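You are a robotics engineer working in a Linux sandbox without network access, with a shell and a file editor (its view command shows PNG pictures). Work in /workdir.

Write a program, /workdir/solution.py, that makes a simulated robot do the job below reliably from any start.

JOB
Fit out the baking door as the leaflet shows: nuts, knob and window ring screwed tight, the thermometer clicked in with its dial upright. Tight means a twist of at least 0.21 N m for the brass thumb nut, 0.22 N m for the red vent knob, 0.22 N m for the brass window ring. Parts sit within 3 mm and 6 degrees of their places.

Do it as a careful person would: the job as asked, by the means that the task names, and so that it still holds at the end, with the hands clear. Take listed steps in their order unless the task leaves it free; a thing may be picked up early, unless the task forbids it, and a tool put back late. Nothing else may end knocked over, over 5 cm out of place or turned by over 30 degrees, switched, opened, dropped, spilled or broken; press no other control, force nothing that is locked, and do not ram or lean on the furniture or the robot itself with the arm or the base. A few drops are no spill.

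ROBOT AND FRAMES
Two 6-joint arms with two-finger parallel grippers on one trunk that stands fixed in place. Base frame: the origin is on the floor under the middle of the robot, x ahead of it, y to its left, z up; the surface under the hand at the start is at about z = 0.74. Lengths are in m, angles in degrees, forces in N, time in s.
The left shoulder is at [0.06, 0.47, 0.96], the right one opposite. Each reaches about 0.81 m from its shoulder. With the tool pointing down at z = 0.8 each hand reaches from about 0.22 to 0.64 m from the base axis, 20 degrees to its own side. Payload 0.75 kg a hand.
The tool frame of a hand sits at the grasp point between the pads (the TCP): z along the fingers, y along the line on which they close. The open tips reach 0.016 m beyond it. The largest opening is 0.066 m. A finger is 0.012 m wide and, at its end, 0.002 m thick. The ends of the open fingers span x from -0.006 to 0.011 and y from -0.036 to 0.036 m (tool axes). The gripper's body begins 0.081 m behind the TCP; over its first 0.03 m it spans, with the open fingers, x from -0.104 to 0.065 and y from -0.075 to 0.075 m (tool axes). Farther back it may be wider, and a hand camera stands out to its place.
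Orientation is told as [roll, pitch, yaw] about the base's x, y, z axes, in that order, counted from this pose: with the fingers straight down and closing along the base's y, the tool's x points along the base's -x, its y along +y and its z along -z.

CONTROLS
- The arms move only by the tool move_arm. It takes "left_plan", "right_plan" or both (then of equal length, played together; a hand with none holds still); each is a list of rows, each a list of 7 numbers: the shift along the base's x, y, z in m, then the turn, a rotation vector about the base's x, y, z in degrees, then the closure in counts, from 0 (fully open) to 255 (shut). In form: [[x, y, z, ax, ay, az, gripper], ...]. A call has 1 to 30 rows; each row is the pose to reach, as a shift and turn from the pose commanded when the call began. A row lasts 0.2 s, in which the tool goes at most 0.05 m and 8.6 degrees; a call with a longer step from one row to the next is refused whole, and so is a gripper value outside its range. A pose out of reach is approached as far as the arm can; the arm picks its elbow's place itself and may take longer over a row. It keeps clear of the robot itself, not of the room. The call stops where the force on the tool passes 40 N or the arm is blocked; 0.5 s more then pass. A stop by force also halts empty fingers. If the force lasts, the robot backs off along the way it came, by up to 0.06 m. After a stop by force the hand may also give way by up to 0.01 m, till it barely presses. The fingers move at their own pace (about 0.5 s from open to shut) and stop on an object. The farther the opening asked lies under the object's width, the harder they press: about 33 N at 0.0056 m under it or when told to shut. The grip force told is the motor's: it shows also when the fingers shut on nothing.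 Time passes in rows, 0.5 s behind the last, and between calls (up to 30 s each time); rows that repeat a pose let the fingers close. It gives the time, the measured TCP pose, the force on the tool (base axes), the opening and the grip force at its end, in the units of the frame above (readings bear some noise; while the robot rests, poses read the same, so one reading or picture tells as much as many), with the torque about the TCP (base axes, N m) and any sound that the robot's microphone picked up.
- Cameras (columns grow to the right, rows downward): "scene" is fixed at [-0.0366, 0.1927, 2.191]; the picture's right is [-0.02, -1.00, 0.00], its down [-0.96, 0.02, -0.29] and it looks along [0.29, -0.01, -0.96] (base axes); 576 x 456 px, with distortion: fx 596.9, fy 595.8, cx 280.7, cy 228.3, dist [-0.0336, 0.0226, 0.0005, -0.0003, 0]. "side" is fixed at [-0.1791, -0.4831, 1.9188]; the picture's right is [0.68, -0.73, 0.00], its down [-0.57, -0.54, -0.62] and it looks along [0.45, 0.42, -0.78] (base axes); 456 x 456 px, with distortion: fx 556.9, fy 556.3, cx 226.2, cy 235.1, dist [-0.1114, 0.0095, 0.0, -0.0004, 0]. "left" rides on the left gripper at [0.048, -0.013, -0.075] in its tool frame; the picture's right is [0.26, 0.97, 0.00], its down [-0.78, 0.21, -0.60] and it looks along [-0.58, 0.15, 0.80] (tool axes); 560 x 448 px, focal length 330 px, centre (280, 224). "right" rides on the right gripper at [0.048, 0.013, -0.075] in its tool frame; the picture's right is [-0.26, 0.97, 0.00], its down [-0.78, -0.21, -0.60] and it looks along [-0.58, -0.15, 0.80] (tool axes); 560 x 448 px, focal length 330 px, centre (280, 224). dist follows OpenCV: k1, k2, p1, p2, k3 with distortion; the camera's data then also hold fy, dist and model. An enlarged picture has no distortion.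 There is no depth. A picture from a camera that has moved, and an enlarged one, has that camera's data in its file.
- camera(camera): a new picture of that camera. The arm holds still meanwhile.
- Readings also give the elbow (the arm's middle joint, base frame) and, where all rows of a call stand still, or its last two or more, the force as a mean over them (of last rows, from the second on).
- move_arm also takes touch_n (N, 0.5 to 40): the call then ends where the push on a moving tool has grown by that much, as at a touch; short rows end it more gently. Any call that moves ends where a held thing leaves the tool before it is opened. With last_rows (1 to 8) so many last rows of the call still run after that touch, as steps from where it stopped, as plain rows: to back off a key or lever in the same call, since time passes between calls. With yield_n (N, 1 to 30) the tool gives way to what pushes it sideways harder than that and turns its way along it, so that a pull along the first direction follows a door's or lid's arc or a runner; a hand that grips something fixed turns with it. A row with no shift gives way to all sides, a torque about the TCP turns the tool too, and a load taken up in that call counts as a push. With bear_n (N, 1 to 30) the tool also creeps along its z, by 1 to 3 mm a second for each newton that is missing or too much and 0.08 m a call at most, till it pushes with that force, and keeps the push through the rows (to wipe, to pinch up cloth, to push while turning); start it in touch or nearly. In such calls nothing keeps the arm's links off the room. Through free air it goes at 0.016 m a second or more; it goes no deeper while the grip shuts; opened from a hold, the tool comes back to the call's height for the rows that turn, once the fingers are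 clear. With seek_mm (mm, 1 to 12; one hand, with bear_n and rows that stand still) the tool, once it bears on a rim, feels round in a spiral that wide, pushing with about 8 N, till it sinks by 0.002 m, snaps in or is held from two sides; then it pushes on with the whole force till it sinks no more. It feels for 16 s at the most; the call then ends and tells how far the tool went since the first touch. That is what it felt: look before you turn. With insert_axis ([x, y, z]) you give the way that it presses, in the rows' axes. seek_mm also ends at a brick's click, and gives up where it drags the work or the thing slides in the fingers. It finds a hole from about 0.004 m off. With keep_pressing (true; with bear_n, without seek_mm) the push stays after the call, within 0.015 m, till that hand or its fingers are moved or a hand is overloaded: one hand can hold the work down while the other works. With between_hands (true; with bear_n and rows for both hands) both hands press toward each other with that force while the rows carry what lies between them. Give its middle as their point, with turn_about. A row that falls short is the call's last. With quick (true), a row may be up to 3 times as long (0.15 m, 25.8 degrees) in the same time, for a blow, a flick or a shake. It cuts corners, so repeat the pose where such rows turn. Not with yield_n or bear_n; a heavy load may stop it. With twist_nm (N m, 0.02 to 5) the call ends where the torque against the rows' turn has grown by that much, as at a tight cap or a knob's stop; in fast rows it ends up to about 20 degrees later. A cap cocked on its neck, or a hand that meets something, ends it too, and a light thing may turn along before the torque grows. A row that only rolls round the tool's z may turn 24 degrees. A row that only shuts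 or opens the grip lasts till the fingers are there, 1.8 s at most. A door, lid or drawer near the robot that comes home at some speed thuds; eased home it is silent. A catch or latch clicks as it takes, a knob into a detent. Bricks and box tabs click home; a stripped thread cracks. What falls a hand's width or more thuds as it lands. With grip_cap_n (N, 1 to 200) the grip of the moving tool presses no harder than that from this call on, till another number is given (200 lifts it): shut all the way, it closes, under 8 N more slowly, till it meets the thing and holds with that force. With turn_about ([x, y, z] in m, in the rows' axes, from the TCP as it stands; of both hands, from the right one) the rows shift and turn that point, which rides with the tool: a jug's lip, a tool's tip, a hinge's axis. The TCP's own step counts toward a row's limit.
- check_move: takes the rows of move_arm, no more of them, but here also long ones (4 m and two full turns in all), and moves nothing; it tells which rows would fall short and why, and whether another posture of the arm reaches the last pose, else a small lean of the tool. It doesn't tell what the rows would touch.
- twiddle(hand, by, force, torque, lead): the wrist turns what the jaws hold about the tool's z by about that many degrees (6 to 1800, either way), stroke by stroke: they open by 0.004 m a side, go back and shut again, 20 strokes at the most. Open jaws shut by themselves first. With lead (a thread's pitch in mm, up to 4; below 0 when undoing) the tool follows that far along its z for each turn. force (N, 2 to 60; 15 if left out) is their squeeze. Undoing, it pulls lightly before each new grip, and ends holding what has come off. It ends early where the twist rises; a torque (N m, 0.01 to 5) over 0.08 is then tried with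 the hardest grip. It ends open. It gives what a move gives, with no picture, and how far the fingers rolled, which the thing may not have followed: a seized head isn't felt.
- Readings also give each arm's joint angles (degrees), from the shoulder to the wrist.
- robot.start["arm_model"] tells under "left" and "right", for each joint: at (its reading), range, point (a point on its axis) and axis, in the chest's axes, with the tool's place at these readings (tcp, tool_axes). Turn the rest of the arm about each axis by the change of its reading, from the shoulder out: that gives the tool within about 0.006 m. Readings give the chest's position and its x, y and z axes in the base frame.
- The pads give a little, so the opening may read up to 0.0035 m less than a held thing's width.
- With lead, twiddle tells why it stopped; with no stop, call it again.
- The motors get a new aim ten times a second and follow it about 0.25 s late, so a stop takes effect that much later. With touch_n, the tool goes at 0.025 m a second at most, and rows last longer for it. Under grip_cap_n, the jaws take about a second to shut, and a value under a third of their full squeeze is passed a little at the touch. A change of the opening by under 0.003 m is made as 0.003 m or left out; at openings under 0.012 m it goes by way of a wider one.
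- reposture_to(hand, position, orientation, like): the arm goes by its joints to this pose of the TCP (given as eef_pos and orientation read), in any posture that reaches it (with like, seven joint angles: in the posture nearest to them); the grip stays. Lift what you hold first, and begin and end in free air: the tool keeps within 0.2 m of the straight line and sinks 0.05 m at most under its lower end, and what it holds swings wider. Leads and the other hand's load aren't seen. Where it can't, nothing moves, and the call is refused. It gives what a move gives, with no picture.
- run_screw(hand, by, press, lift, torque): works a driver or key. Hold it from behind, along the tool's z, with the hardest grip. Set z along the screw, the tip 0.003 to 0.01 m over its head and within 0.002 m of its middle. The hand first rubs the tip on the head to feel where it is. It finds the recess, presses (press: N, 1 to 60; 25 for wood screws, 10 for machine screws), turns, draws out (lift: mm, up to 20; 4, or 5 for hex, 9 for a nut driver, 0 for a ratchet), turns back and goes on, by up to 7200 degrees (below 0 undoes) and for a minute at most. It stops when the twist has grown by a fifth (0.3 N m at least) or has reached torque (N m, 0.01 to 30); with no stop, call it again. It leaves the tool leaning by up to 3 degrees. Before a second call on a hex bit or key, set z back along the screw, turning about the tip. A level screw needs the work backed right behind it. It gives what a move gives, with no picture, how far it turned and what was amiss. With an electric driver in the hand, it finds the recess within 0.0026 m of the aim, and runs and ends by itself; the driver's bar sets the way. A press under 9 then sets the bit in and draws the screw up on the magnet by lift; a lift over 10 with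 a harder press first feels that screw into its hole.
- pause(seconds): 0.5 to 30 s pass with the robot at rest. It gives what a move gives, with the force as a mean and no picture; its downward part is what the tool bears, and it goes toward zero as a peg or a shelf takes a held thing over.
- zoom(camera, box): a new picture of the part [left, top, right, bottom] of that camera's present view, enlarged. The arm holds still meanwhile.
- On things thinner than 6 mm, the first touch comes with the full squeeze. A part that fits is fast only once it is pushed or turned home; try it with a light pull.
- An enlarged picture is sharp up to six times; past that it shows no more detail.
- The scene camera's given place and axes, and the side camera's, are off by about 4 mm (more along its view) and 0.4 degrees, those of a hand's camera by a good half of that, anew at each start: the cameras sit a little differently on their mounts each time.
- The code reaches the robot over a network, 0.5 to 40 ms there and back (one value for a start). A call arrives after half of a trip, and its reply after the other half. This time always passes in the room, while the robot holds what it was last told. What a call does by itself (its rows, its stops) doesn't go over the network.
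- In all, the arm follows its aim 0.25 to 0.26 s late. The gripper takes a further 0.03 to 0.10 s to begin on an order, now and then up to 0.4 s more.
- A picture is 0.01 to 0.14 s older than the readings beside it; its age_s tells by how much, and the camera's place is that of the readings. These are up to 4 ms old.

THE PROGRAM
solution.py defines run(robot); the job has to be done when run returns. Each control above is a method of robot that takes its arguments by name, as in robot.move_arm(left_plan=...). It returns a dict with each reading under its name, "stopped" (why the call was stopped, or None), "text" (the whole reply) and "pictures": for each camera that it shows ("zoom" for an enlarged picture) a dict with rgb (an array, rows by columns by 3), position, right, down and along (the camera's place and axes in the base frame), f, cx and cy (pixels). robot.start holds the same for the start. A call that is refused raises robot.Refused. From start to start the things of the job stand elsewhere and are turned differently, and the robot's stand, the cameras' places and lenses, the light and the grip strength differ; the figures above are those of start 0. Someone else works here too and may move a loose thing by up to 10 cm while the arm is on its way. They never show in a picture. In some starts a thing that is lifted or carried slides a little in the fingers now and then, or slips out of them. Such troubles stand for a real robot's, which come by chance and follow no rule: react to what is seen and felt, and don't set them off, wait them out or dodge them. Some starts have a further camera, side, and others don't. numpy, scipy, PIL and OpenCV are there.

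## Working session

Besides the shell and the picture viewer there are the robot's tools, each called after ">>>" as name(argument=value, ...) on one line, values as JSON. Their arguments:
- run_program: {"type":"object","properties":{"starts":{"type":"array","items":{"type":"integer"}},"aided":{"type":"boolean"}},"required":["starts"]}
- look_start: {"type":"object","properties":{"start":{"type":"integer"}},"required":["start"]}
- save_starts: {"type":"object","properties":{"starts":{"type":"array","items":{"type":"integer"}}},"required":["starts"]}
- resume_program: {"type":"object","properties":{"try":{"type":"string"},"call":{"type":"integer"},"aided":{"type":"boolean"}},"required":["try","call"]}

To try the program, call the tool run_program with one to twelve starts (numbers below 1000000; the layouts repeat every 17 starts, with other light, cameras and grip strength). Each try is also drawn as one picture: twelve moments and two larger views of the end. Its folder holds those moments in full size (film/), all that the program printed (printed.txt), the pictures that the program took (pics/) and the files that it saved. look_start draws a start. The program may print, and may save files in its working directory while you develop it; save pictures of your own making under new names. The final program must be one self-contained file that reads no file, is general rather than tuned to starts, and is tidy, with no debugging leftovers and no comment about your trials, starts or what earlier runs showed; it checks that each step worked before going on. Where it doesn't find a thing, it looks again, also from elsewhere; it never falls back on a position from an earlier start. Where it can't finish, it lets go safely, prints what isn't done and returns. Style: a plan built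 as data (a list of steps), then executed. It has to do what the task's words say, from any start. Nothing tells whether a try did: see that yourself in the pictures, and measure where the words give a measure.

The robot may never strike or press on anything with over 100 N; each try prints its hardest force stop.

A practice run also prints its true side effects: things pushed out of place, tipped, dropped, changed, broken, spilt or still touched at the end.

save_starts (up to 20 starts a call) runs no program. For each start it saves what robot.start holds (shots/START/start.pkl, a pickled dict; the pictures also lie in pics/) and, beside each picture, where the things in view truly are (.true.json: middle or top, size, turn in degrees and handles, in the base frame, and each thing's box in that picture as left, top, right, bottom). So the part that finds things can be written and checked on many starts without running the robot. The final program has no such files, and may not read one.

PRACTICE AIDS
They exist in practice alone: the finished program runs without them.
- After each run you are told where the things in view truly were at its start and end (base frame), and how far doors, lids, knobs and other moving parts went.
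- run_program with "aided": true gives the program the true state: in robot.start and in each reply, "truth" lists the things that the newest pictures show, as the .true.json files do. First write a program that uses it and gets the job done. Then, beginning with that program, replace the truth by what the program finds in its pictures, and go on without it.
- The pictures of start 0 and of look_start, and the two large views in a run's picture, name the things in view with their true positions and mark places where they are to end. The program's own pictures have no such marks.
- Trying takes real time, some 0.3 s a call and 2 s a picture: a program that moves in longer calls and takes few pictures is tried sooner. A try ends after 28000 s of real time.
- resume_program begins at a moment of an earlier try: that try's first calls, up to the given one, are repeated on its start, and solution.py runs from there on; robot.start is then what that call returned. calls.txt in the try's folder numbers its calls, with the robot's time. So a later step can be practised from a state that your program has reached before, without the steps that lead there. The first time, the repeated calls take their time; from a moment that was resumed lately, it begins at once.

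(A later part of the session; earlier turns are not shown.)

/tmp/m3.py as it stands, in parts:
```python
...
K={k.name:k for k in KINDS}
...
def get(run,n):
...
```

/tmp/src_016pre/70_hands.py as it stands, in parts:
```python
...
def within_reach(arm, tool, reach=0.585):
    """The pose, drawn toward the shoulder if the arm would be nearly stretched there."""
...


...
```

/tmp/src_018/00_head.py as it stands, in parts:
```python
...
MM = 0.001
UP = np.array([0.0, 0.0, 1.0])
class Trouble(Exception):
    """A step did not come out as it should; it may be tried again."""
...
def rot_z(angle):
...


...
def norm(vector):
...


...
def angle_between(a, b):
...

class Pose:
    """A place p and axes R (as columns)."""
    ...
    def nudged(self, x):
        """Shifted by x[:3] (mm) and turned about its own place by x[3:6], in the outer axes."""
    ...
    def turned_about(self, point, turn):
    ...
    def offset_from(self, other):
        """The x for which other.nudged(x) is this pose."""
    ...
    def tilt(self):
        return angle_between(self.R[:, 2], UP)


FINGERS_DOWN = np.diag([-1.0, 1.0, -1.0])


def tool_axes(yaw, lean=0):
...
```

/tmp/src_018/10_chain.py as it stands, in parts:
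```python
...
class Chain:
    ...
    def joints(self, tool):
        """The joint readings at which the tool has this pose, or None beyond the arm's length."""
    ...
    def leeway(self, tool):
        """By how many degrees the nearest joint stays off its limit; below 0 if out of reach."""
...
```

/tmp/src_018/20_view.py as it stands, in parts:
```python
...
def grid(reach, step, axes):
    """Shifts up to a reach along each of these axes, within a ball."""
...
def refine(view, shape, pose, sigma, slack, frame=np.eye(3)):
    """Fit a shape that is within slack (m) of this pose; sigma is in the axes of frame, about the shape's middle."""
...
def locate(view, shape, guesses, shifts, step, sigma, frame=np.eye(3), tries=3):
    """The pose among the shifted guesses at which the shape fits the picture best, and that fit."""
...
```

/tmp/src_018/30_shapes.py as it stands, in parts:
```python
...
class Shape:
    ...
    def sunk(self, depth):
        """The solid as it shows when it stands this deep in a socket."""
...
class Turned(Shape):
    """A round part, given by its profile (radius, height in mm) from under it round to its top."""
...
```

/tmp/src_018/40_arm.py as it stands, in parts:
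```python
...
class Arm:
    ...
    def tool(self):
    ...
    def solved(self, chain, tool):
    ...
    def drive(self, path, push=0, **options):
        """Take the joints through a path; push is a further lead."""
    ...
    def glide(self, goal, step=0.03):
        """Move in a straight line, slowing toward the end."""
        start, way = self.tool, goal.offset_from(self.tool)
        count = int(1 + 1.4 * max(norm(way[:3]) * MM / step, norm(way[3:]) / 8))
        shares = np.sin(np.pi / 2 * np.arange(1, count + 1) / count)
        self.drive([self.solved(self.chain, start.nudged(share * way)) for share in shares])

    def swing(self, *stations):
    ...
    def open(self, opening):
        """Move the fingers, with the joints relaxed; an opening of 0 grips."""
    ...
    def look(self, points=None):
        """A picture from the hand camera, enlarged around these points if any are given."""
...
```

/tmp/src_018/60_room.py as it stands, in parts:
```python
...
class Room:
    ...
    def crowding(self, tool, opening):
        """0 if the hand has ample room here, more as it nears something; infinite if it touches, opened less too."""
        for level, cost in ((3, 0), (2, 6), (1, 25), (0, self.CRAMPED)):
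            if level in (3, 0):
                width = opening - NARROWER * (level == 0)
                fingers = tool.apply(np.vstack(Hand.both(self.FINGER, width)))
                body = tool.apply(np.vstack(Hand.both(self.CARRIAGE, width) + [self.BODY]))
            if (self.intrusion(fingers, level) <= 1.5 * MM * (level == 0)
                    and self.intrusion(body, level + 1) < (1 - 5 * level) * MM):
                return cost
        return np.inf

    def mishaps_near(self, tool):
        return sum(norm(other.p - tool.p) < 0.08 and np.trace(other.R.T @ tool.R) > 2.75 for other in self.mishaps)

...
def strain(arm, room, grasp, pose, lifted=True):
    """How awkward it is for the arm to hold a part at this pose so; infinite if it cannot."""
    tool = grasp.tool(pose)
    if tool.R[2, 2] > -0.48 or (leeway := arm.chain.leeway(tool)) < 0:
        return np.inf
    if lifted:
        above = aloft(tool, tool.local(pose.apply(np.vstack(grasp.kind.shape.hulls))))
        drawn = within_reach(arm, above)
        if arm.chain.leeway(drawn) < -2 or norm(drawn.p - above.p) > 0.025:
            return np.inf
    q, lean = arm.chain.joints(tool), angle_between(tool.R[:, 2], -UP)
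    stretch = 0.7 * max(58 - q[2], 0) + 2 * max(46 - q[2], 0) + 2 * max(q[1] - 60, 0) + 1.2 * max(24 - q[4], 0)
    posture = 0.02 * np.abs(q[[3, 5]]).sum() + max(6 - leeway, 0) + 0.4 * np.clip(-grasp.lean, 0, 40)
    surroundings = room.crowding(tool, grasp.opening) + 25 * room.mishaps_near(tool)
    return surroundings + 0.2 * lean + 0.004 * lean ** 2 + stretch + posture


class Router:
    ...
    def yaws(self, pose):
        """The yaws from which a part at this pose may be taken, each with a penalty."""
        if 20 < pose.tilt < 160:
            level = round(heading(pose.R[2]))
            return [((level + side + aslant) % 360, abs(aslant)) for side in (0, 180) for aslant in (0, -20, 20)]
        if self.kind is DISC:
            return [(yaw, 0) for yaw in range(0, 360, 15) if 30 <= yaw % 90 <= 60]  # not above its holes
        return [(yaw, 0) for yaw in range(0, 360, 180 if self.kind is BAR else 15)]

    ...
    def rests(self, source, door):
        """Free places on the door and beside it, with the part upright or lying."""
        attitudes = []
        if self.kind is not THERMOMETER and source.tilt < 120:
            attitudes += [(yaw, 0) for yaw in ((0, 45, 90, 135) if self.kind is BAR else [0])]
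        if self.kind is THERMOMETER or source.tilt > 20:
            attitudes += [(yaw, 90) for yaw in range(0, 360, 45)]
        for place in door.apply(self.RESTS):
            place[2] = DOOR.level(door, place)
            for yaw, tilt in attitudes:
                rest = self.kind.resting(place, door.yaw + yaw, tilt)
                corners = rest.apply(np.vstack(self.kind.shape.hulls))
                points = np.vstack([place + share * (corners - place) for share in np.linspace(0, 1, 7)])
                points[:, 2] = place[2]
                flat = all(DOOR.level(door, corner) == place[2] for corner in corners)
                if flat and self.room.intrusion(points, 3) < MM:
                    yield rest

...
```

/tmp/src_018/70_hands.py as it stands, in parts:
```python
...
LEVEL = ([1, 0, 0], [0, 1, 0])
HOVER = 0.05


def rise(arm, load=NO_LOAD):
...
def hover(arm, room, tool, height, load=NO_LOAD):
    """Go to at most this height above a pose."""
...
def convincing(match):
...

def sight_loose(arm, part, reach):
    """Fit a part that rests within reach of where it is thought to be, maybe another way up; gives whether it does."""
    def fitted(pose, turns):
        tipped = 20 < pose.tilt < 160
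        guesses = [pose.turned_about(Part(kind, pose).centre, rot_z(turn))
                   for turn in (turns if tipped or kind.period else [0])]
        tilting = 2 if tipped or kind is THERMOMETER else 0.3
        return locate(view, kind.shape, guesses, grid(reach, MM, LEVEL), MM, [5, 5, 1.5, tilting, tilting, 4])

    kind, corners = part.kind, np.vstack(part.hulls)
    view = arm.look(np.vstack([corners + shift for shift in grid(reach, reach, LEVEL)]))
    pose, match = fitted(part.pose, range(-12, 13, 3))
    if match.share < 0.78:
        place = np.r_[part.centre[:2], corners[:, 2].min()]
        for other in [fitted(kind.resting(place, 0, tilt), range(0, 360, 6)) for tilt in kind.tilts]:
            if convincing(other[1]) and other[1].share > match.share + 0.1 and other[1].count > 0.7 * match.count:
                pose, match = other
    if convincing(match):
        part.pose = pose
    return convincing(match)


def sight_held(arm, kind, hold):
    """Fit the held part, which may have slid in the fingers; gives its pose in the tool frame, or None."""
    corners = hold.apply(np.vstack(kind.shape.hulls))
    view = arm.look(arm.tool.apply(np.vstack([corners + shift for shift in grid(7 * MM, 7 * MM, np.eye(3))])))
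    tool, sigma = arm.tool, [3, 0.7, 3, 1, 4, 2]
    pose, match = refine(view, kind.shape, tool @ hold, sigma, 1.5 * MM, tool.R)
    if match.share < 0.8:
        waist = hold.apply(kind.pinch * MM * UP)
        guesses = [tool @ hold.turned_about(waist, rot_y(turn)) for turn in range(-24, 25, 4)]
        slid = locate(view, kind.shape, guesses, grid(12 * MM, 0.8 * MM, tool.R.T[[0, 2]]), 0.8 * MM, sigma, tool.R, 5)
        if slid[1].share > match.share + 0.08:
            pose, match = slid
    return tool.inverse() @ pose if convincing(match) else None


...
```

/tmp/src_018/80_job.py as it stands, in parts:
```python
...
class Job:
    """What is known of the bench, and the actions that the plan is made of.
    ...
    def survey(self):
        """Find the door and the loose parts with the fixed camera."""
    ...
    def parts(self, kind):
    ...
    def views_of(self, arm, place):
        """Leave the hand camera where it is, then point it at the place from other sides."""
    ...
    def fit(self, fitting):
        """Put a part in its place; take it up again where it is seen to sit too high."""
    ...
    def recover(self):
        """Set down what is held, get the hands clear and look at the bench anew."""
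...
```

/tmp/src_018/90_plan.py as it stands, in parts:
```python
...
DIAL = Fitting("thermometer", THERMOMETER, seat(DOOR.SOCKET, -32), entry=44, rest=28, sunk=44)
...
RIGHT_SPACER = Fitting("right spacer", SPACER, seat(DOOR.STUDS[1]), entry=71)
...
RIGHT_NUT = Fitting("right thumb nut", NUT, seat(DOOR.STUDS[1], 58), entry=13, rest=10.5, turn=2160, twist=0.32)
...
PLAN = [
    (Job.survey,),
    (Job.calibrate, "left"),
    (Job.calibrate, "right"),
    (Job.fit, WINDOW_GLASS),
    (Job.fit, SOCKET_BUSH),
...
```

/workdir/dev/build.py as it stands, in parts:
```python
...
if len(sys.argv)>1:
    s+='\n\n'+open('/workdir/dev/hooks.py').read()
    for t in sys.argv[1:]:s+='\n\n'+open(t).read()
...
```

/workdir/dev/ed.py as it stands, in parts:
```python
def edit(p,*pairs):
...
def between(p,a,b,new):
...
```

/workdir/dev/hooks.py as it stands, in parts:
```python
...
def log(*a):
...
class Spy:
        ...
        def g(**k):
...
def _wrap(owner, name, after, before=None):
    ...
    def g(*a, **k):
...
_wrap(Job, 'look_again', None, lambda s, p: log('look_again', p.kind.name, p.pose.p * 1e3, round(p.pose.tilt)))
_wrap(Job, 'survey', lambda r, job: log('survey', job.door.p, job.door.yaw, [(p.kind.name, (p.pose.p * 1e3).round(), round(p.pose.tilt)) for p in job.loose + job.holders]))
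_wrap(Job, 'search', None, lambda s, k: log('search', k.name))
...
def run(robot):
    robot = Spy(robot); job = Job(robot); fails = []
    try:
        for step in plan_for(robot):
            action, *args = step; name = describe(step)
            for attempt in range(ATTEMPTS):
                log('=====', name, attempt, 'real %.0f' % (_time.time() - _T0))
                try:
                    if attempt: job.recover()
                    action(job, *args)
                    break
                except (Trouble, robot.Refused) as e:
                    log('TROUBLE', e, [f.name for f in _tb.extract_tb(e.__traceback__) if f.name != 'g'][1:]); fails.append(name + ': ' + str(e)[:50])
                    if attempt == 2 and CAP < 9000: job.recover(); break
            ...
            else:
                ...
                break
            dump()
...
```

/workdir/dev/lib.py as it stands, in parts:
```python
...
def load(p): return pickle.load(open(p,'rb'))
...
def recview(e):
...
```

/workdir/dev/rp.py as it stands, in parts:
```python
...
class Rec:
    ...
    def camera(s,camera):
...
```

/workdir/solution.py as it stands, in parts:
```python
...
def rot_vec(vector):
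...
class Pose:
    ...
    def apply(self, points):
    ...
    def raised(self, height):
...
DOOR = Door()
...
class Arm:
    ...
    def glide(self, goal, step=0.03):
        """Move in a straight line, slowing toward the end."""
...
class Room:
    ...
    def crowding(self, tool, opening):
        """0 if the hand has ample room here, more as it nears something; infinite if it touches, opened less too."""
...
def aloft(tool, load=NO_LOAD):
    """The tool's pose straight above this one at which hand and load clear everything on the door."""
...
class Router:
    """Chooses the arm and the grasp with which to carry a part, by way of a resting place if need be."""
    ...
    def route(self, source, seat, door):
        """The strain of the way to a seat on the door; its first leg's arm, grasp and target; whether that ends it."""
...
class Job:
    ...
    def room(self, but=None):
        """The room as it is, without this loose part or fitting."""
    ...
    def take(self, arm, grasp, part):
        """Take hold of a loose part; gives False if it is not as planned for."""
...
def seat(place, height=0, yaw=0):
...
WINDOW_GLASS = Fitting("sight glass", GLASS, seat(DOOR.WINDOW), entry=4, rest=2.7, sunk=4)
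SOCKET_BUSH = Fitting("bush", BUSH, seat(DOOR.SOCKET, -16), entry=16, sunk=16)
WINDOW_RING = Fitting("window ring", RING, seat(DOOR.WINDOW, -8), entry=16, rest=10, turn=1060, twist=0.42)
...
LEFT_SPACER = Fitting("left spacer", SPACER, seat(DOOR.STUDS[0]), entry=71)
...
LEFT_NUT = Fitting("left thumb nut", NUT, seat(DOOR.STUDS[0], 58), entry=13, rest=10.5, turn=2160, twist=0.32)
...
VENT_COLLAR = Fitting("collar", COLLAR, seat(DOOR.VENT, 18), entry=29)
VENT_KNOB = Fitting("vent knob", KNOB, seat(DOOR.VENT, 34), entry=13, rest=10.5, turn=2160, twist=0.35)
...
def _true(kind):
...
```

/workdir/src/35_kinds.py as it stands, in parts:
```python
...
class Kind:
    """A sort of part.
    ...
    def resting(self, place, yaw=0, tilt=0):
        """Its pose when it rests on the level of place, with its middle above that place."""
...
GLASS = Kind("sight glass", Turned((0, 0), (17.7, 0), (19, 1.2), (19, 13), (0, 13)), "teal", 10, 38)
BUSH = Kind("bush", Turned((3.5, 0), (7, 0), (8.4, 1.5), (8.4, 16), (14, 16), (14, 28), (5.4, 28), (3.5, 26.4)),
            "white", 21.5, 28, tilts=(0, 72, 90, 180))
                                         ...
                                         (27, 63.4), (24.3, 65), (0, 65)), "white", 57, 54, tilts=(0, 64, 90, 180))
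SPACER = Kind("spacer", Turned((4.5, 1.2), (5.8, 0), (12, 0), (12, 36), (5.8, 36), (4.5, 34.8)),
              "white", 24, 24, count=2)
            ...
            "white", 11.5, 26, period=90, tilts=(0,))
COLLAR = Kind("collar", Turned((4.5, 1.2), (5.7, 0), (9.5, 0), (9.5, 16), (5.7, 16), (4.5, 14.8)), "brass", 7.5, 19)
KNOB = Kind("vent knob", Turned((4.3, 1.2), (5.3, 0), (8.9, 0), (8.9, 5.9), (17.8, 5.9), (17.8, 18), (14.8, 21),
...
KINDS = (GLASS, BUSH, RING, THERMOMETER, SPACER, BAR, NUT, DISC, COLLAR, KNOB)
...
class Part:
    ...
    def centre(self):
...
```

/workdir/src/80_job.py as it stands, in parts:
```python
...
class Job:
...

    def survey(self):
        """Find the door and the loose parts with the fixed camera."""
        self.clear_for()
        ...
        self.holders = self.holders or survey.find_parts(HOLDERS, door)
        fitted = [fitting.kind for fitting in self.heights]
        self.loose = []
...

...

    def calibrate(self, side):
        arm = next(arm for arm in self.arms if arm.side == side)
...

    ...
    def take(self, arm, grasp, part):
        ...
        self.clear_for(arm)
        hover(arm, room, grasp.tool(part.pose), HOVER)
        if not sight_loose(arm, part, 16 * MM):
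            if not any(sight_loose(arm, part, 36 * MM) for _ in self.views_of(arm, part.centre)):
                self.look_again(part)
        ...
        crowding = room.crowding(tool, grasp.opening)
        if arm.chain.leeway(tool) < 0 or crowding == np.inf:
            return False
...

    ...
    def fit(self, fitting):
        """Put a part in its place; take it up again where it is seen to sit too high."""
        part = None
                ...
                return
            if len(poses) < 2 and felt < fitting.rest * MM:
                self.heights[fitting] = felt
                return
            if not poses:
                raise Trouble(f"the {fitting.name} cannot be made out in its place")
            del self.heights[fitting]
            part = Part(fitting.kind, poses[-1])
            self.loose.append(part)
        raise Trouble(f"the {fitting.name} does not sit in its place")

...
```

View /tmp/n1.png

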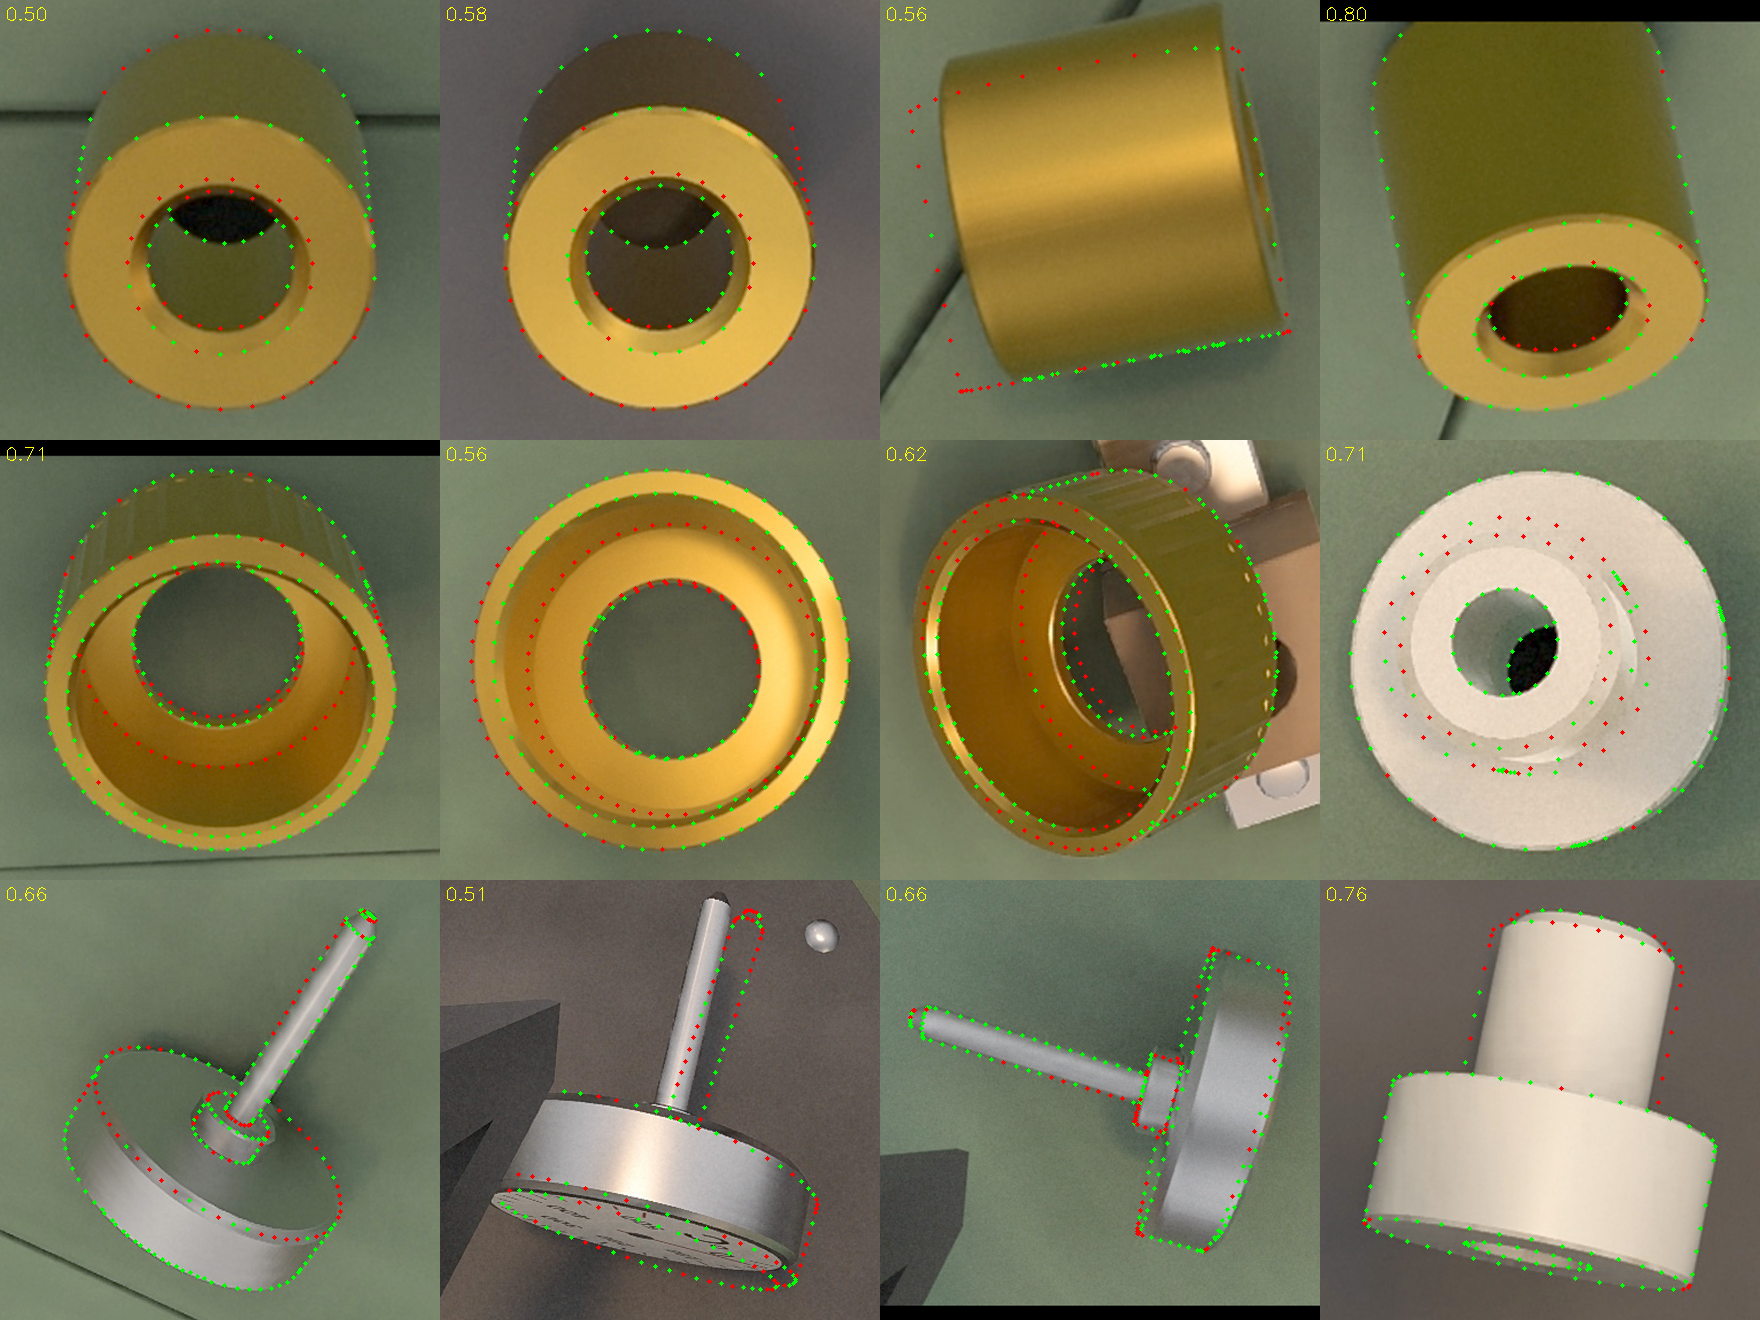

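```bash
cd /workdir; export OMP_NUM_THREADS=1; cat > /tmp/m4.py <<'E'
__name__='x';exec(open('/tmp/m3.py').read())
which=sys.argv[1]
M={'collar':(lambda p:Turned((p[0],p[1]),(p[2],0),(p[3],0),(p[3],16),(p[2],16),(p[0],16-p[1])),[4.5,1.2,5.6,9.45],[('018_start70',248)]),
 'window ring':(lambda p:Turned((p[0],p[1]),(p[2],0),(p[3],0),(p[3],p[4]),(p[5],24),(p[6],24),(p[6],p[7]),(p[0],p[7])),[23.4,1.2,24.5,27.6,22.8,26.6,14.9,20.8],[('018_start70',102),('018_start70',106),('018_start73',226),('018_start73',224),('018_start73',265),('018_start73',270)]),
 'bush':(lambda p:Turned((p[0],0),(p[1],0),(p[2],p[3]),(p[2],p[4]),(p[5],p[4]),(p[5],28),(p[6],28),(p[0],p[7])),[3.5,6.4,7.6,1.3,16,14,5.4,26.4],[('018_start82',108),('018_start82',104),('018_start82',131),('018_start82',117),('018_start82',81),('018_start82',60)]),
 'thermometer':(lambda p:Turned((0,0),(p[0],0),(p[1],p[2]),(p[1],p[3]),(p[4],p[3]),(p[4],p[5]),(p[6],p[5]),(p[7],p[8]),(p[7],p[9]),(p[10],65),(0,65)),[1.5,2.8,2.5,44,6.6,50,25,27,52,63.4,24.3],[('017_start78',274),('017_start78',276),('017_start78',279),('017_start83',357),('017_start72',270),('016_start53',331),('016_start57',83)])}
mk,p,extra=M[which];p=np.array(p,float);kind=K[which]
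D=[('odd',)+get(*a)[1:] for a in extra]
for d in sorted(glob.glob('/workdir/runs/017*'))[:6]:
  n=set()
  for e in load(d+'/rec.pkl'):
    if e['tag']==which and e['how'] not in n and e['good'] is not None and e['good'].mean()>.45 and not(e['how']=='sight_seated' and which in('bush','thermometer')): n.add(e['how']);D.append((e['how'],recview(e),Pose(e['pp'],e['pR'])))
H=np.array([d[0] for d in D]);SG=[3,3,3,1,1,1]
def ev(sh,show=False):
    ms=[refine(v,sh,g,SG,.7*MM)[1] for _,v,g in D];s=np.array([m.share-.3*m.scatter for m in ms])
    if show:print(which,{str(h):np.mean([m.share for m,k in zip(ms,H) if k==h]).round(2) for h in sorted(set(H))},[round(m.share,2) for m in ms[:len(extra)]])
    return np.mean([s[H==h].mean() for h in set(H)])
ev(kind.shape,True)
for step in (.4,.3,.2,.1,.1,.05):
    D=[(h,v,refine(v,mk(p),g,SG,MM)[0]) for h,v,g in D]; best=ev(mk(p))
    for k in range(len(p)):
        for s in (-step,step):
            q=p.copy();q[k]+=s;r=ev(mk(q))
            if r>best+.001:best,p=r,q
print(p,best);ev(mk(p),True)
E
(python3 /tmp/m4.py collar; python3 /tmp/m4.py thermometer) > /tmp/o1 2>&1 & (python3 /tmp/m4.py "window ring"; python3 /tmp/m4.py bush) > /tmp/o2 2>&1; wait; cat /tmp/o1 /tmp/o2
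```

```text
collar {'odd': np.float64(0.82), 'sight_held': np.float64(0.7), 'sight_loose': np.float64(0.74), 'sight_seated': np.float64(0.6)} [0.82]
[4.5  0.9  5.6  9.45] 0.660100012053231
collar {'odd': np.float64(0.93), 'sight_held': np.float64(0.8), 'sight_loose': np.float64(0.85), 'sight_seated': np.float64(0.68)} [0.93]
thermometer {'odd': np.float64(0.65), 'sight_held': np.float64(0.73), 'sight_loose': np.float64(0.67)} [0.66, 0.68, 0.6, 0.64, 0.58, 0.76, 0.6]
[ 0.9   2.85  2.85 43.95  6.7  50.   25.   26.9  51.95 64.   24.3 ] 0.6828368068362711
thermometer {'odd': np.float64(0.77), 'sight_held': np.float64(0.9), 'sight_loose': np.float64(0.8)} [0.77, 0.76, 0.8, 0.69, 0.69, 0.86, 0.8]
window ring {'odd': np.float64(0.62), 'sight_held': np.float64(0.72), 'sight_loose': np.float64(0.82), 'sight_seated': np.float64(0.76)} [0.7, 0.55, 0.64, 0.7, 0.56, 0.55]
[23.35  1.3  24.5  27.6  23.   26.6  14.9  20.8 ] 0.6023239948934013
window ring {'odd': np.float64(0.64), 'sight_held': np.float64(0.78), 'sight_loose': np.float64(0.84), 'sight_seated': np.float64(0.73)} [0.76, 0.78, 0.61, 0.62, 0.52, 0.58]
bush {'odd': np.float64(0.66), 'sight_held': np.float64(0.67), 'sight_loose': np.float64(0.91)} [0.72, 0.69, 0.76, 0.55, 0.5, 0.71]
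[ 3.55  6.3   7.55  1.2  16.1  14.    5.4  26.35] 0.7259101143092862
bush {'odd': np.float64(0.93), 'sight_held': np.float64(0.75), 'sight_loose': np.float64(0.91)} [0.96, 0.96, 0.94, 0.95, 0.93, 0.81]
```

```bash
cd /workdir; export OMP_NUM_THREADS=1; python3 - <<'E'
exec(open('dev/ed.py').read())
between('src/35_kinds.py','BUSH = Kind(','SPACER = Kind(','''BUSH = Kind("bush", Turned((3.55, 0), (6.3, 0), (7.55, 1.2), (7.55, 16), (14, 16), (14, 28), (5.4, 28), (3.55, 26.35)),
            "white", 21.5, 28, tilts=(0, 66, 90, 180))
RING = Kind("window ring", Turned((23.35, 1.3), (24.5, 0), (27.6, 0), (27.6, 22.9), (26.6, 24), (14.9, 24),
                                  (14.9, 20.8), (23.35, 20.8)), "brass", 12, 56, tilts=(0, 90, 180))
THERMOMETER = Kind("thermometer", Turned((0, 0), (0.9, 0), (2.85, 2.85), (2.85, 44), (6.7, 44), (6.7, 50), (25, 50),
                                         (26.9, 52), (26.9, 64), (24.3, 65), (0, 65)),
                   "white", 57, 54, tilts=(0, 64, 90, 180))
''')
edit('src/35_kinds.py',('Turned((4.5, 1.2), (5.7, 0), (9.5, 0), (9.5, 16), (5.7, 16), (4.5, 14.8))','Turned((4.5, 0.9), (5.6, 0), (9.45, 0), (9.45, 16), (5.6, 16), (4.5, 15.1))'))
between('src/70_hands.py','def sight_loose','def sight_held','''def evidence(match):
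    return match.count * (match.share - 0.4)


def sight_loose(arm, part, reach, leaning=False):
    """Fit a part that lies within reach of where it is thought to be; gives whether it does.

    Where it fits poorly it is tried in each way that it can rest and, if asked, leaning on something.
    """
    def fitted(pose, turns, play):
        guesses = [pose.turned_about(Part(kind, pose).centre, rot_z(turn))
                   for turn in (turns if pose.tipped or kind.period else [0])]
        play = play if pose.tipped or kind is THERMOMETER else 0.3
        sigma = [5, 5, max(1.5, 0.6 * play), play, play, 4]
        return locate(view, kind.shape, guesses, grid(reach, step, LEVEL), step, sigma)

    kind, corners, step = part.kind, np.vstack(part.hulls), max(MM, reach / 20)
    place = np.r_[part.centre[:2], corners[:, 2].min()]
    view = arm.look(np.vstack([corners + shift for shift in grid(reach, reach, LEVEL)]))
    pose, match = fitted(part.pose, range(-12, 13, 3), 2)
    slants = range(15, max(kind.tilts), 15) if leaning else ()
    for poor, tilts, turn, play in ((0.78, kind.tilts, 6, 2), (0.55, slants, 12, 6)):
        for tilt in tilts if match.share < poor else ():
            other = fitted(kind.resting(place, 0, tilt), range(0, 360, turn), play)
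            if other[1].share > 0.55 and evidence(other[1]) > 1.2 * evidence(match) + 4:
                pose, match = other
    if not convincing(match) or pose.tipped and match.share < 0.55:
        return False
    part.pose = pose
    return True


''')
edit('src/00_head.py',('''        return angle_between(self.R[:, 2], UP)
''','''        return angle_between(self.R[:, 2], UP)

    @property
    def tipped(self):
        return 10 < self.tilt < 170
'''))
edit('src/60_room.py',('        if 20 < pose.tilt < 160:\n','        if pose.tipped:\n'),
('''    if lifted:
        above =''','''    q, lean = arm.chain.joints(tool), angle_between(tool.R[:, 2], -UP)
    if lifted:
        above ='''),
('''            return np.inf
    q, lean = arm.chain.joints(tool), angle_between(tool.R[:, 2], -UP)
    stretch''','''            return np.inf
        if np.abs(arm.chain.joints(drawn) - q).max() > 120:  # a joint would pass its end on the way up
            return np.inf
    stretch'''),
('source.tilt > 20:','source.tilt > 10:'))
edit('src/40_arm.py',('''        """Move in a straight line, slowing toward the end."""''','''        """Move in a straight line, slowing toward the end; the hand rolls no farther than the wrist allows."""'''),
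('''        self.drive([self.solved(self.chain, start.nudged(share * way)) for share in shares])
''','''        path = np.array([self.q] + [self.solved(self.chain, start.nudged(share * way)) for share in shares])
        path[:, 5] = np.clip(np.unwrap(path[:, 5], period=360), -171, 171)
        self.drive(path[1:])
'''))
edit('src/80_job.py',
('''    def survey(self):
        """Find the door and the loose parts with the fixed camera."""''','''    def survey(self, doubted=None):
        """Find the door and the loose parts with the fixed camera, and the doubted fitting if it lies about."""'''),
('''fitted = [fitting.kind for fitting in self.heights]''','''fitted = [fitting.kind for fitting in self.heights if fitting is not doubted]'''),
('''    def calibrate(self, side):''','''    def strayed(self, fitting):
        """Whether a part that was put in its place is seen lying elsewhere."""
        self.survey(doubted=fitting)
        fitted = sum(other.kind is fitting.kind for other in self.heights)
        return fitted + len(self.parts(fitting.kind)) > fitting.kind.count

    def calibrate(self, side):'''),
('''        hover(arm, room, grasp.tool(part.pose), HOVER)
        if not sight_loose(arm, part, 16 * MM):
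            if not any(sight_loose(arm, part, 36 * MM) for _ in self.views_of(arm, part.centre)):''','''        planned = grasp.tool(part.pose)
        hover(arm, room, planned, HOVER)
        if not sight_loose(arm, part, 16 * MM):
            if not any(sight_loose(arm, part, 36 * MM, leaning=True) for _ in self.views_of(arm, part.centre)):'''),
('''        if arm.chain.leeway(tool) < 0 or crowding == np.inf:''','''        if arm.chain.leeway(tool) < 0 or crowding == np.inf or norm(tool.offset_from(planned)[3:]) > 25:'''),
('''take it up again where it is seen to sit too high.''','''take it up again where it is seen to sit too high or to have fallen off.'''),
('''            if len(poses) < 2 and felt < fitting.rest * MM:
                self.heights[fitting] = felt
                return
            if not poses:
                raise Trouble(f"the {fitting.name} cannot be made out in its place")
            del self.heights[fitting]
            part = Part(fitting.kind, poses[-1])
            self.loose.append(part)
''','''            if not poses and self.strayed(fitting):
                part = None
            elif len(poses) < 2 and felt < fitting.rest * MM:
                self.heights[fitting] = felt
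                return
            elif poses:
                part = Part(fitting.kind, poses[-1])
                self.loose.append(part)
            else:
                raise Trouble(f"the {fitting.name} cannot be made out in its place")
            del self.heights[fitting]
            self.turned.pop(fitting, None)
'''))
edit('src/90_plan.py',('''                job.recover()
            action''','''                job.recover()
                if action in (Job.screw, Job.turn_upright, Job.click):
                    job.fit(*details)
            action'''))
edit('dev/hooks.py',('''                    if attempt: job.recover()
''','''                    if attempt:
                        job.recover()
                        if action.__name__ in ('screw', 'turn_upright', 'click'): job.fit(*args)
'''),("_wrap(Job, 'survey', lambda r, job: log(","_wrap(Job, 'strayed', lambda r, *a: log('strayed', r))\n_wrap(Job, 'survey', lambda r, job, **k: log("))
E
python3 -c "import numpy;print(numpy.__version__)"; grep -n "tilt" src/*.py | grep -v "tilts=" | cut -c1-170
```

```text
2.3.5
src/00_head.py:110:    def tilt(self):
src/00_head.py:115:        return 10 < self.tilt < 170
src/10_chain.py:18:    The errors are: six joint offsets, the base's shift and tilt, two link lengths (mm) and the
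src/35_kinds.py:8:    axis it is the same again (0: after any turn). It can come to rest at these tilts.
src/35_kinds.py:16:    tilts: tuple = (0, 90)
src/35_kinds.py:19:    def resting(self, place, yaw=0, tilt=0):
src/35_kinds.py:21:        axes = rot_z(yaw) @ rot_x(tilt)
src/50_scan.py:138:            for tilt in kind.tilts:
src/50_scan.py:139:                yaws = np.arange(0, kind.period, 4) if kind.period else np.arange(0, 360, 12) if tilt % 180 else [0]
src/50_scan.py:140:                guesses = [kind.resting(place, yaw, tilt) for yaw in yaws]
src/50_scan.py:146:                        unusual = tilt == 180 or tilt > 0 and kind is not THERMOMETER
src/60_room.py:168:                if all(abs(pose.tilt - abs(style[0])) < 62 for pose in (source, target)):
src/60_room.py:180:        if self.kind is not THERMOMETER and source.tilt < 120:
src/60_room.py:182:        if self.kind is THERMOMETER or source.tilt > 10:
src/60_room.py:186:            for yaw, tilt in attitudes:
src/60_room.py:187:                rest = self.kind.resting(place, door.yaw + yaw, tilt)
src/70_hands.py:97:    slants = range(15, max(kind.tilts), 15) if leaning else ()
src/70_hands.py:98:    for poor, tilts, turn, play in ((0.78, kind.tilts, 6, 2), (0.55, slants, 12, 6)):
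src/70_hands.py:99:        for tilt in tilts if match.share < poor else ():
src/70_hands.py:100:            other = fitted(kind.resting(place, 0, tilt), range(0, 360, turn), play)
src/80_job.py:104:                     and abs(other.pose.tilt - part.pose.tilt) < 15 for other in self.mistaken)
src/80_job.py:109:            if part.kind is THERMOMETER and part.pose.tilt < 20:
src/80_job.py:381:            self.put(load.origin, 44 * MM * (load.part.kind is THERMOMETER and load.origin.tilt < 20))
```

```bash
cd /workdir; export OMP_NUM_THREADS=1; cat > /tmp/s4.py <<'E'
exec(open('/workdir/dev/lib.py').read())
import time
K={k.name:k for k in KINDS}
class A:
    def look(s,p=None): return s.v
a=A()
runs=sorted(glob.glob('/workdir/runs/018*'))+sorted(glob.glob('/workdir/runs/017*'))+sorted(glob.glob('/workdir/runs/016*'))
sh={}
_l=locate
def locate(*x,**k):
    r=_l(*x,**k);ALL.append(r);return r
for d in runs:
    if not os.path.exists(d+'/rec.pkl'):continue
    seen=set()
    for e in load(d+'/rec.pkl'):
        if e.get('how') not in('sight_loose','fitted') or e['n'] in seen:continue
        seen.add(e['n'])
        if '018_start73' in d and e['n']>275:continue
        kind=K[e['tag']];a.v=recview(e);g=Pose(e['gp'],e['gR']);wide=e['n']-1 in seen or a.v.f<600
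        if kind.period or g.tipped: pass
        part=Part(kind,g);ALL=[];t=time.time()
        ok=sight_loose(a,part,(36 if wide else 16)*MM,wide);m=[m for p,m in ALL if p is part.pose];old=Part(kind,Pose(e['pp'],e['pR']))
        dd=norm(part.centre-old.centre)*1e3
        if ok: sh.setdefault((kind.name,round(part.pose.tilt/30)*30),[]).append(m[0].share)
        if not ok or dd>1 or abs(part.pose.tilt-old.pose.tilt)>3: print(d[-11:],e['n'],kind.name[:8],'W' if wide else 'n',ok,'was %.2f'%(e['good'].mean() if e['good'] is not None else 0),'%.0f'%old.pose.tilt,'now %.0f'%part.pose.tilt,'%.2f'%(m[0].share if ok else ALL[0][1].share),'d %.1f'%dd,'%.0fs'%(time.time()-t),flush=True)
for k,v in sorted(sh.items()):print(k,len(v),'%.2f %.2f'%(min(v),np.mean(v)))
E
cat > /tmp/s5.py <<'E'
exec(open('/workdir/dev/lib.py').read())
K={k.name:k for k in KINDS}
F=[s[1] for s in PLAN if s[0] is Job.fit]
sh={}
for d in sorted(glob.glob('/workdir/runs/017*')):
    R=load(d+'/rec.pkl')
    for e in R:
        if e.get('how')=='sight_seated' and e['tag'] in('bush','thermometer','window ring','collar','vent knob') and e['good'] is not None:
            f=[f for f in F if f.kind.name==e['tag']][0];g=Pose(e['pp'],e['pR']);pl=1.5 if f is DIAL else .5
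            p,m=refine(recview(e),f.kind.shape.sunk(f.sunk*MM),g,[pl,pl,3,pl,pl,3],MM);sh.setdefault(e['tag'],[]).append((e['good'].mean(),m.share,m.count,(p.p-g.p)[2]*1e3))
    O=[e for e in R if e['tag']=='overview'];j=Job.__new__(Job);j.arms=[];j.robot=None;j.door=None;j.leaflet,j.holders,j.loose,j.mistaken,j.heights=[],[],[],[],{}
    overview=lambda r:recview(O[0]);j.survey();a=[(p.kind.name[:5],round(p.pose.tilt)) for p in j.loose if p.pose.tilt>1];n=len(j.loose)
    overview=lambda r:recview(O[-1]);j.heights={f:0 for f in F[:9]}
    fp=[(f.name,[(p.centre*1e3).round() for p in j.parts(f.kind)]) for f in F[:9] if f not in(RIGHT_NUT,RIGHT_SPACER) and j.strayed(f)]
    print(d[-7:],n,a,'false:',fp,flush=True)
for k,v in sh.items():v=np.array(v);print(k,len(v),v.mean(0),v.min(0))
E
(timeout 570 python3 /tmp/s4.py > /tmp/o1 2>&1 & timeout 570 python3 /tmp/s5.py > /tmp/o2 2>&1; wait); cat /tmp/o1 /tmp/o2
```

```text
018_start68 109 thumb nu n True was 0.40 0 now 180 0.87 d 1.3 2s
018_start68 191 vent kno n False was 0.17 90 now 90 0.18 d 15.8 2s
018_start68 192 vent kno W False was 0.54 90 now 90 0.47 d 34.9 18s
018_start68 230 vent kno n True was 0.65 0 now 180 0.66 d 2.4 1s
018_start70 102 window r n True was 0.47 0 now 180 0.75 d 1.5 3s
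018_start70 127 window r n False was 0.15 90 now 90 0.14 d 13.1 2s
018_start70 128 window r W True was 0.23 90 now 180 0.81 d 42.5 3s
018_start70 278 collar n False was 0.48 89 now 90 0.51 d 3.4 1s
018_start73 220 window r n False was 0.21 90 now 90 0.24 d 2.1 2s
018_start73 221 window r W False was 0.23 91 now 90 0.28 d 2.2 25s
018_start73 224 window r n False was 0.35 90 now 90 0.46 d 18.8 3s
018_start73 226 window r n False was 0.26 89 now 90 0.28 d 2.2 3s
018_start73 229 window r n False was 0.33 92 now 91 0.31 d 12.0 3s
018_start73 230 window r W True was 0.40 90 now 140 0.86 d 30.3 29s
018_start73 233 window r n False was 0.34 91 now 91 0.35 d 22.9 4s
018_start73 235 window r n False was 0.45 93 now 91 0.36 d 36.2 3s
018_start73 264 window r n False was 0.19 90 now 90 0.19 d 0.9 2s
018_start73 265 window r W True was 0.26 89 now 90 0.59 d 36.2 4s
018_start73 268 window r n False was 0.37 91 now 90 0.40 d 21.3 3s
018_start73 270 window r n False was 0.27 89 now 90 0.26 d 15.0 2s
018_start73 273 window r n False was 0.29 89 now 89 0.32 d 4.1 2s
018_start73 274 window r W True was 0.37 89 now 137 0.55 d 5.6 24s
018_start82 104 bush n True was 0.34 0 now 180 0.95 d 1.4 3s
018_start82 168 thermome W True was 0.40 90 now 89 0.82 d 8.3 8s
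018_start82 169 thermome W True was 0.84 91 now 90 0.82 d 2.0 8s
017_start72 270 thermome n True was 0.62 89 now 90 0.69 d 1.2 6s
017_start77 51 sight gl n True was 0.33 90 now 0 0.88 d 22.6 1s
017_start77 52 sight gl W True was 0.45 90 now 0 0.85 d 22.4 2s
017_start77 56 sight gl n True was 0.23 90 now 0 0.87 d 14.4 2s
017_start77 58 sight gl n True was 0.25 90 now 0 0.82 d 15.9 2s
017_start77 61 sight gl n True was 0.23 89 now 0 0.84 d 13.8 2s
017_start78 270 thermome n True was 0.25 64 now 90 0.73 d 9.5 6s
017_start78 271 thermome W True was 0.33 65 now 90 0.76 d 9.6 10s
017_start78 274 thermome n True was 0.35 64 now 90 0.76 d 26.5 6s
017_start78 276 thermome n True was 0.34 66 now 90 0.74 d 12.2 6s
017_start78 279 thermome n True was 0.36 64 now 90 0.80 d 29.9 5s
017_start79 448 thermome n True was 0.67 1 now 0 0.86 d 1.5 0s
017_start82 50 sight gl n True was 0.32 90 now 0 0.72 d 14.9 2s
017_start82 51 sight gl W True was 0.39 90 now 0 0.88 d 37.2 2s
017_start82 54 sight gl n True was 0.39 90 now 0 0.87 d 13.0 1s
017_start82 56 sight gl n True was 0.32 89 now 0 0.85 d 30.5 1s
017_start82 59 sight gl n True was 0.32 90 now 0 0.92 d 13.3 1s
017_start83 357 thermome n True was 0.63 90 now 90 0.68 d 1.2 6s
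017_start83 797 thumb nu n True was 0.56 0 now 180 0.84 d 2.4 2s
017_start88 283 thermome n False was 0.47 90 now 90 0.55 d 15.8 6s
016_start53 331 thermome n True was 0.39 64 now 90 0.86 d 12.5 6s
016_start53 332 thermome W True was 0.46 64 now 90 0.82 d 12.2 11s
016_start57 83 thermome n True was 0.59 90 now 90 0.80 d 2.2 1s
016_start63 55 spacer n False was 0.04 0 now 0 0.06 d 15.6 2s
016_start63 56 spacer W True was 0.02 0 now 86 0.55 d 32.5 2s
016_start63 59 spacer n False was 0.12 0 now 0 0.02 d 34.5 2s
016_start63 61 spacer n False was 0.13 0 now 0 0.03 d 34.9 2s
016_start63 64 spacer n False was 0.17 0 now 0 0.05 d 34.3 1s
('bush', 0) 42 0.77 0.90
('bush', 90) 2 0.90 0.91
('bush', 180) 2 0.95 0.95
('collar', 0) 24 0.63 0.77
('handle bar', 0) 18 0.99 1.00
('sight glass', 0) 28 0.72 0.87
('spacer', 0) 32 0.83 0.93
('spacer', 90) 1 0.55 0.55
('thermometer', 0) 2 0.86 0.86
('thermometer', 60) 3 0.83 0.85
('thermometer', 90) 29 0.67 0.80
('thumb nut', 0) 31 0.79 0.88
('thumb nut', 90) 2 0.71 0.73
('thumb nut', 180) 3 0.71 0.81
('vent disc', 0) 31 0.84 0.93
('vent knob', 0) 22 0.75 0.85
('vent knob', 90) 1 0.92 0.92
('vent knob', 180) 1 0.66 0.66
('window ring', 0) 20 0.73 0.82
('window ring', 90) 3 0.59 0.65
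('window ring', 150) 2 0.55 0.71
('window ring', 180) 4 0.75 0.80
start68 12 [('therm', 64)] false: []
start69 12 [('therm', 90)] false: []
start70 12 [('therm', 90)] false: []
start72 12 [('therm', 90)] false: [('bush', [array([ 509., -235.,  754.])])]
start75 12 [('therm', 90)] false: []
start77 12 [('sight', 90), ('therm', 90)] false: [('thermometer', [array([829., 202., 767.])]), ('left spacer', [array([846., 224., 758.])])]
start78 12 [('therm', 90)] false: []
start79 12 [] false: []
start80 12 [('therm', 64)] false: []
start82 12 [('therm', 90)] false: []
start83 12 [('sight', 90), ('therm', 90)] false: [('bush', [array([ 563., -272.,  754.])]), ('left thumb nut', [array([460., -46., 780.])])]
start88 12 [('therm', 90)] false: [('left spacer', [array([ 535., -236.,  758.])])]
bush 12 [ 0.72  0.79 83.25 -0.01] [ 0.47  0.55 58.   -0.46]
window ring 24 [  0.75   0.72 158.75   0.02] [  0.69   0.66 105.    -0.07]
thermometer 54 [ 0.62  0.75 99.    0.11] [ 0.28  0.28 41.   -0.6 ]
collar 12 [ 0.54  0.55 58.17  0.07] [ 0.47  0.41 43.   -0.29]
vent knob 24 [ 0.9   0.86 90.54 -0.03] [ 0.81  0.67 70.   -0.25]
```

```bash
cd /workdir; export OMP_NUM_THREADS=1; python3 - <<'E'
exec(open('dev/ed.py').read())
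edit('src/70_hands.py',('HOVER = 0.05\n','HOVER = 0.05\nGOOD_FIT = 0.62\n'),('(0.55, slants, 12, 6)','(GOOD_FIT, slants, 12, 6)'),('other[1].share > 0.55 and','other[1].share > GOOD_FIT and'),('pose.tipped and match.share < 0.55','pose.tipped and match.share < GOOD_FIT'))
E
cat > dev/t4.py <<'E'
CAP = 5200
_RNG = np.random.default_rng(5)
def drop(job, fitting):
    kind = fitting.kind
    for _ in range(3):
        (cost, arm, grasp, *_), part = min([(Router(job.arms, job.room(p), kind).route(p.pose, fitting.seat, job.door), p) for p in job.parts(kind)], key=lambda r: r[0][0])
        if job.take(arm, grasp, part):
            goal = within_reach(arm, aloft(arm.tool, job.load.points)).raised(-0.035); arm.glide(goal)
            for _ in range(20):
                turned = goal.turned_about(goal.apply(job.load.hold.p), rot_vec(rot_z(_RNG.uniform(0, 360))[:, 0] * _RNG.uniform(15, 40)))
                if arm.chain.leeway(turned) > 3 and np.abs(arm.chain.joints(turned) - arm.q).max() < 70 and job.room(part).crowding(turned.raised(-0.02), 0.066) == 0:
                    arm.glide(turned); break
            arm.open(grasp.opening); job.load = None
            job.recover(); job.mishaps = []; log('dropped', kind.name, _true(kind)); return
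def plan_for(robot):
    global _RNG
    _RNG = np.random.default_rng(int(abs(robot.start['left_eef_pos'][0]) * 1e4))
    order = [LEFT_NUT, VENT_COLLAR, VENT_KNOB, SOCKET_BUSH, DIAL, WINDOW_GLASS, WINDOW_RING, RIGHT_SPACER]
    VENT_COLLAR.seat = seat(DOOR.VENT); VENT_COLLAR.entry = 47
    steps = []
    for f in order:
        if f is LEFT_NUT: steps += [(Job.fit, LEFT_SPACER), (drop, RIGHT_SPACER), (Job.fit, RIGHT_SPACER), (Job.fit, RIGHT_NUT)]
        if f is not RIGHT_SPACER: steps += [(drop, f), (Job.fit, f)]
    return PLAN[:3] + steps + PLAN[-1:]
E
python3 dev/build.py dev/t4.py; python3 -m py_compile solution.py; cat dev/fake.py | head -30; cat dev/ev.py
```

```text
2216 lines
"""kinematic stand-in: checks that a dev program runs up to its first picture"""
import sys,pickle,os,numpy as np
from scipy.spatial.transform import Rotation as Rot
os.chdir('/tmp');ns={};exec(compile(open('/workdir/solution.py').read(),'solution.py','exec'),ns)
n=int(sys.argv[1]);import json
class R:
    class Refused(Exception):pass
    def __init__(s):
        s.start=pickle.load(open(f'/workdir/shots/{n}/start.pkl','rb'));s.start['truth']=json.load(open(f'/workdir/shots/{n}/pics/000_scene.true.json'))['things'];s.r=dict(s.start)
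    def move_arm(s,**k):
        for h in('left','right'):
            P=k.get(h+'_plan')
            if P:
                P=np.array(P);assert len(P)<=30;Q=np.vstack([np.zeros(7),P]);assert np.linalg.norm(np.diff(Q[:,:3],axis=0),axis=1).max()<=.05
                r=Rot.from_rotvec(Q[:,3:6],degrees=True);assert np.degrees((r[1:]*r[:-1].inv()).magnitude()).max()<=24
                s.r[h+'_eef_pos']=np.array(s.r[h+'_eef_pos'])+P[-1,:3];s.r[h+'_orientation']=(r[-1]*Rot.from_euler('xyz',s.r[h+'_orientation'],degrees=True)).as_euler('xyz',degrees=True);print(h,len(P),end=';')
        return s.r
    def reposture_to(s,**k):return s.r
    def camera(s,camera):return s.r
    def zoom(s,camera,box):return {'pictures':{'zoom':s.r['pictures'][camera]}}
ns['run'](R())
import glob,re,sys
for f in sorted(glob.glob('runs/%s_*/dev.txt'%sys.argv[1])):
    out=[];step=None
    for l in open(f):
        b=l.split('] ',1)[-1].strip()
        if b.startswith('====='): step=b[6:].split(' real')[0];out.append([step.replace('fit ','').replace(' 0',''),[]])
        elif not out: continue
        elif b.startswith('take'): m=re.match(r'take (.*?) (left|right) (\S+) (\S+) (\S+) .*tilt (\d+)',b);out[-1][1].append(m[2][0]+m[4]+('t'+m[6] if int(m[6])>20 else ''))
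        elif b.startswith('lowered'): out[-1][1].append('L%.0f'%float(b.split()[1]))
        elif b.startswith('seated') and step.startswith('fit'): out[-1][1].append('h%.0f'%float(b.split()[-1]) if 'True' in b else 'h?')
        elif b.startswith('look_again'): out[-1][1].append('AGAIN')
        elif b.startswith('search'): out[-1][1].append('SEARCH')
        elif b.startswith('TROUBLE'): out[-1][1].append('!!'+b[8:50])
        elif 'heard' in b: out[-1][1].append(re.search(r"heard: ([^']*)",b)[1])
        elif b.startswith('locate sight_loose') and float(re.search(r'share (\S+)',b)[1])<.6: out[-1][1].append('sh'+re.search(r'share (\S+)',b)[1])
        elif b.startswith('door') and ('False' in b or max(abs(float(x)) for x in re.findall(r'-?\d+\.\d*',b)[:3])>2) and 'calib' not in step: out[-1][1].append('DOOR'+b.split()[2][0]+'%.0f'%max(abs(float(x)) for x in re.findall(r'-?\d+\.\d*',b)[:3]))
    print(f.split('/')[1][9:],'; '.join(s.split()[-1]+' '+' '.join(e) for s,e in out if e))
```

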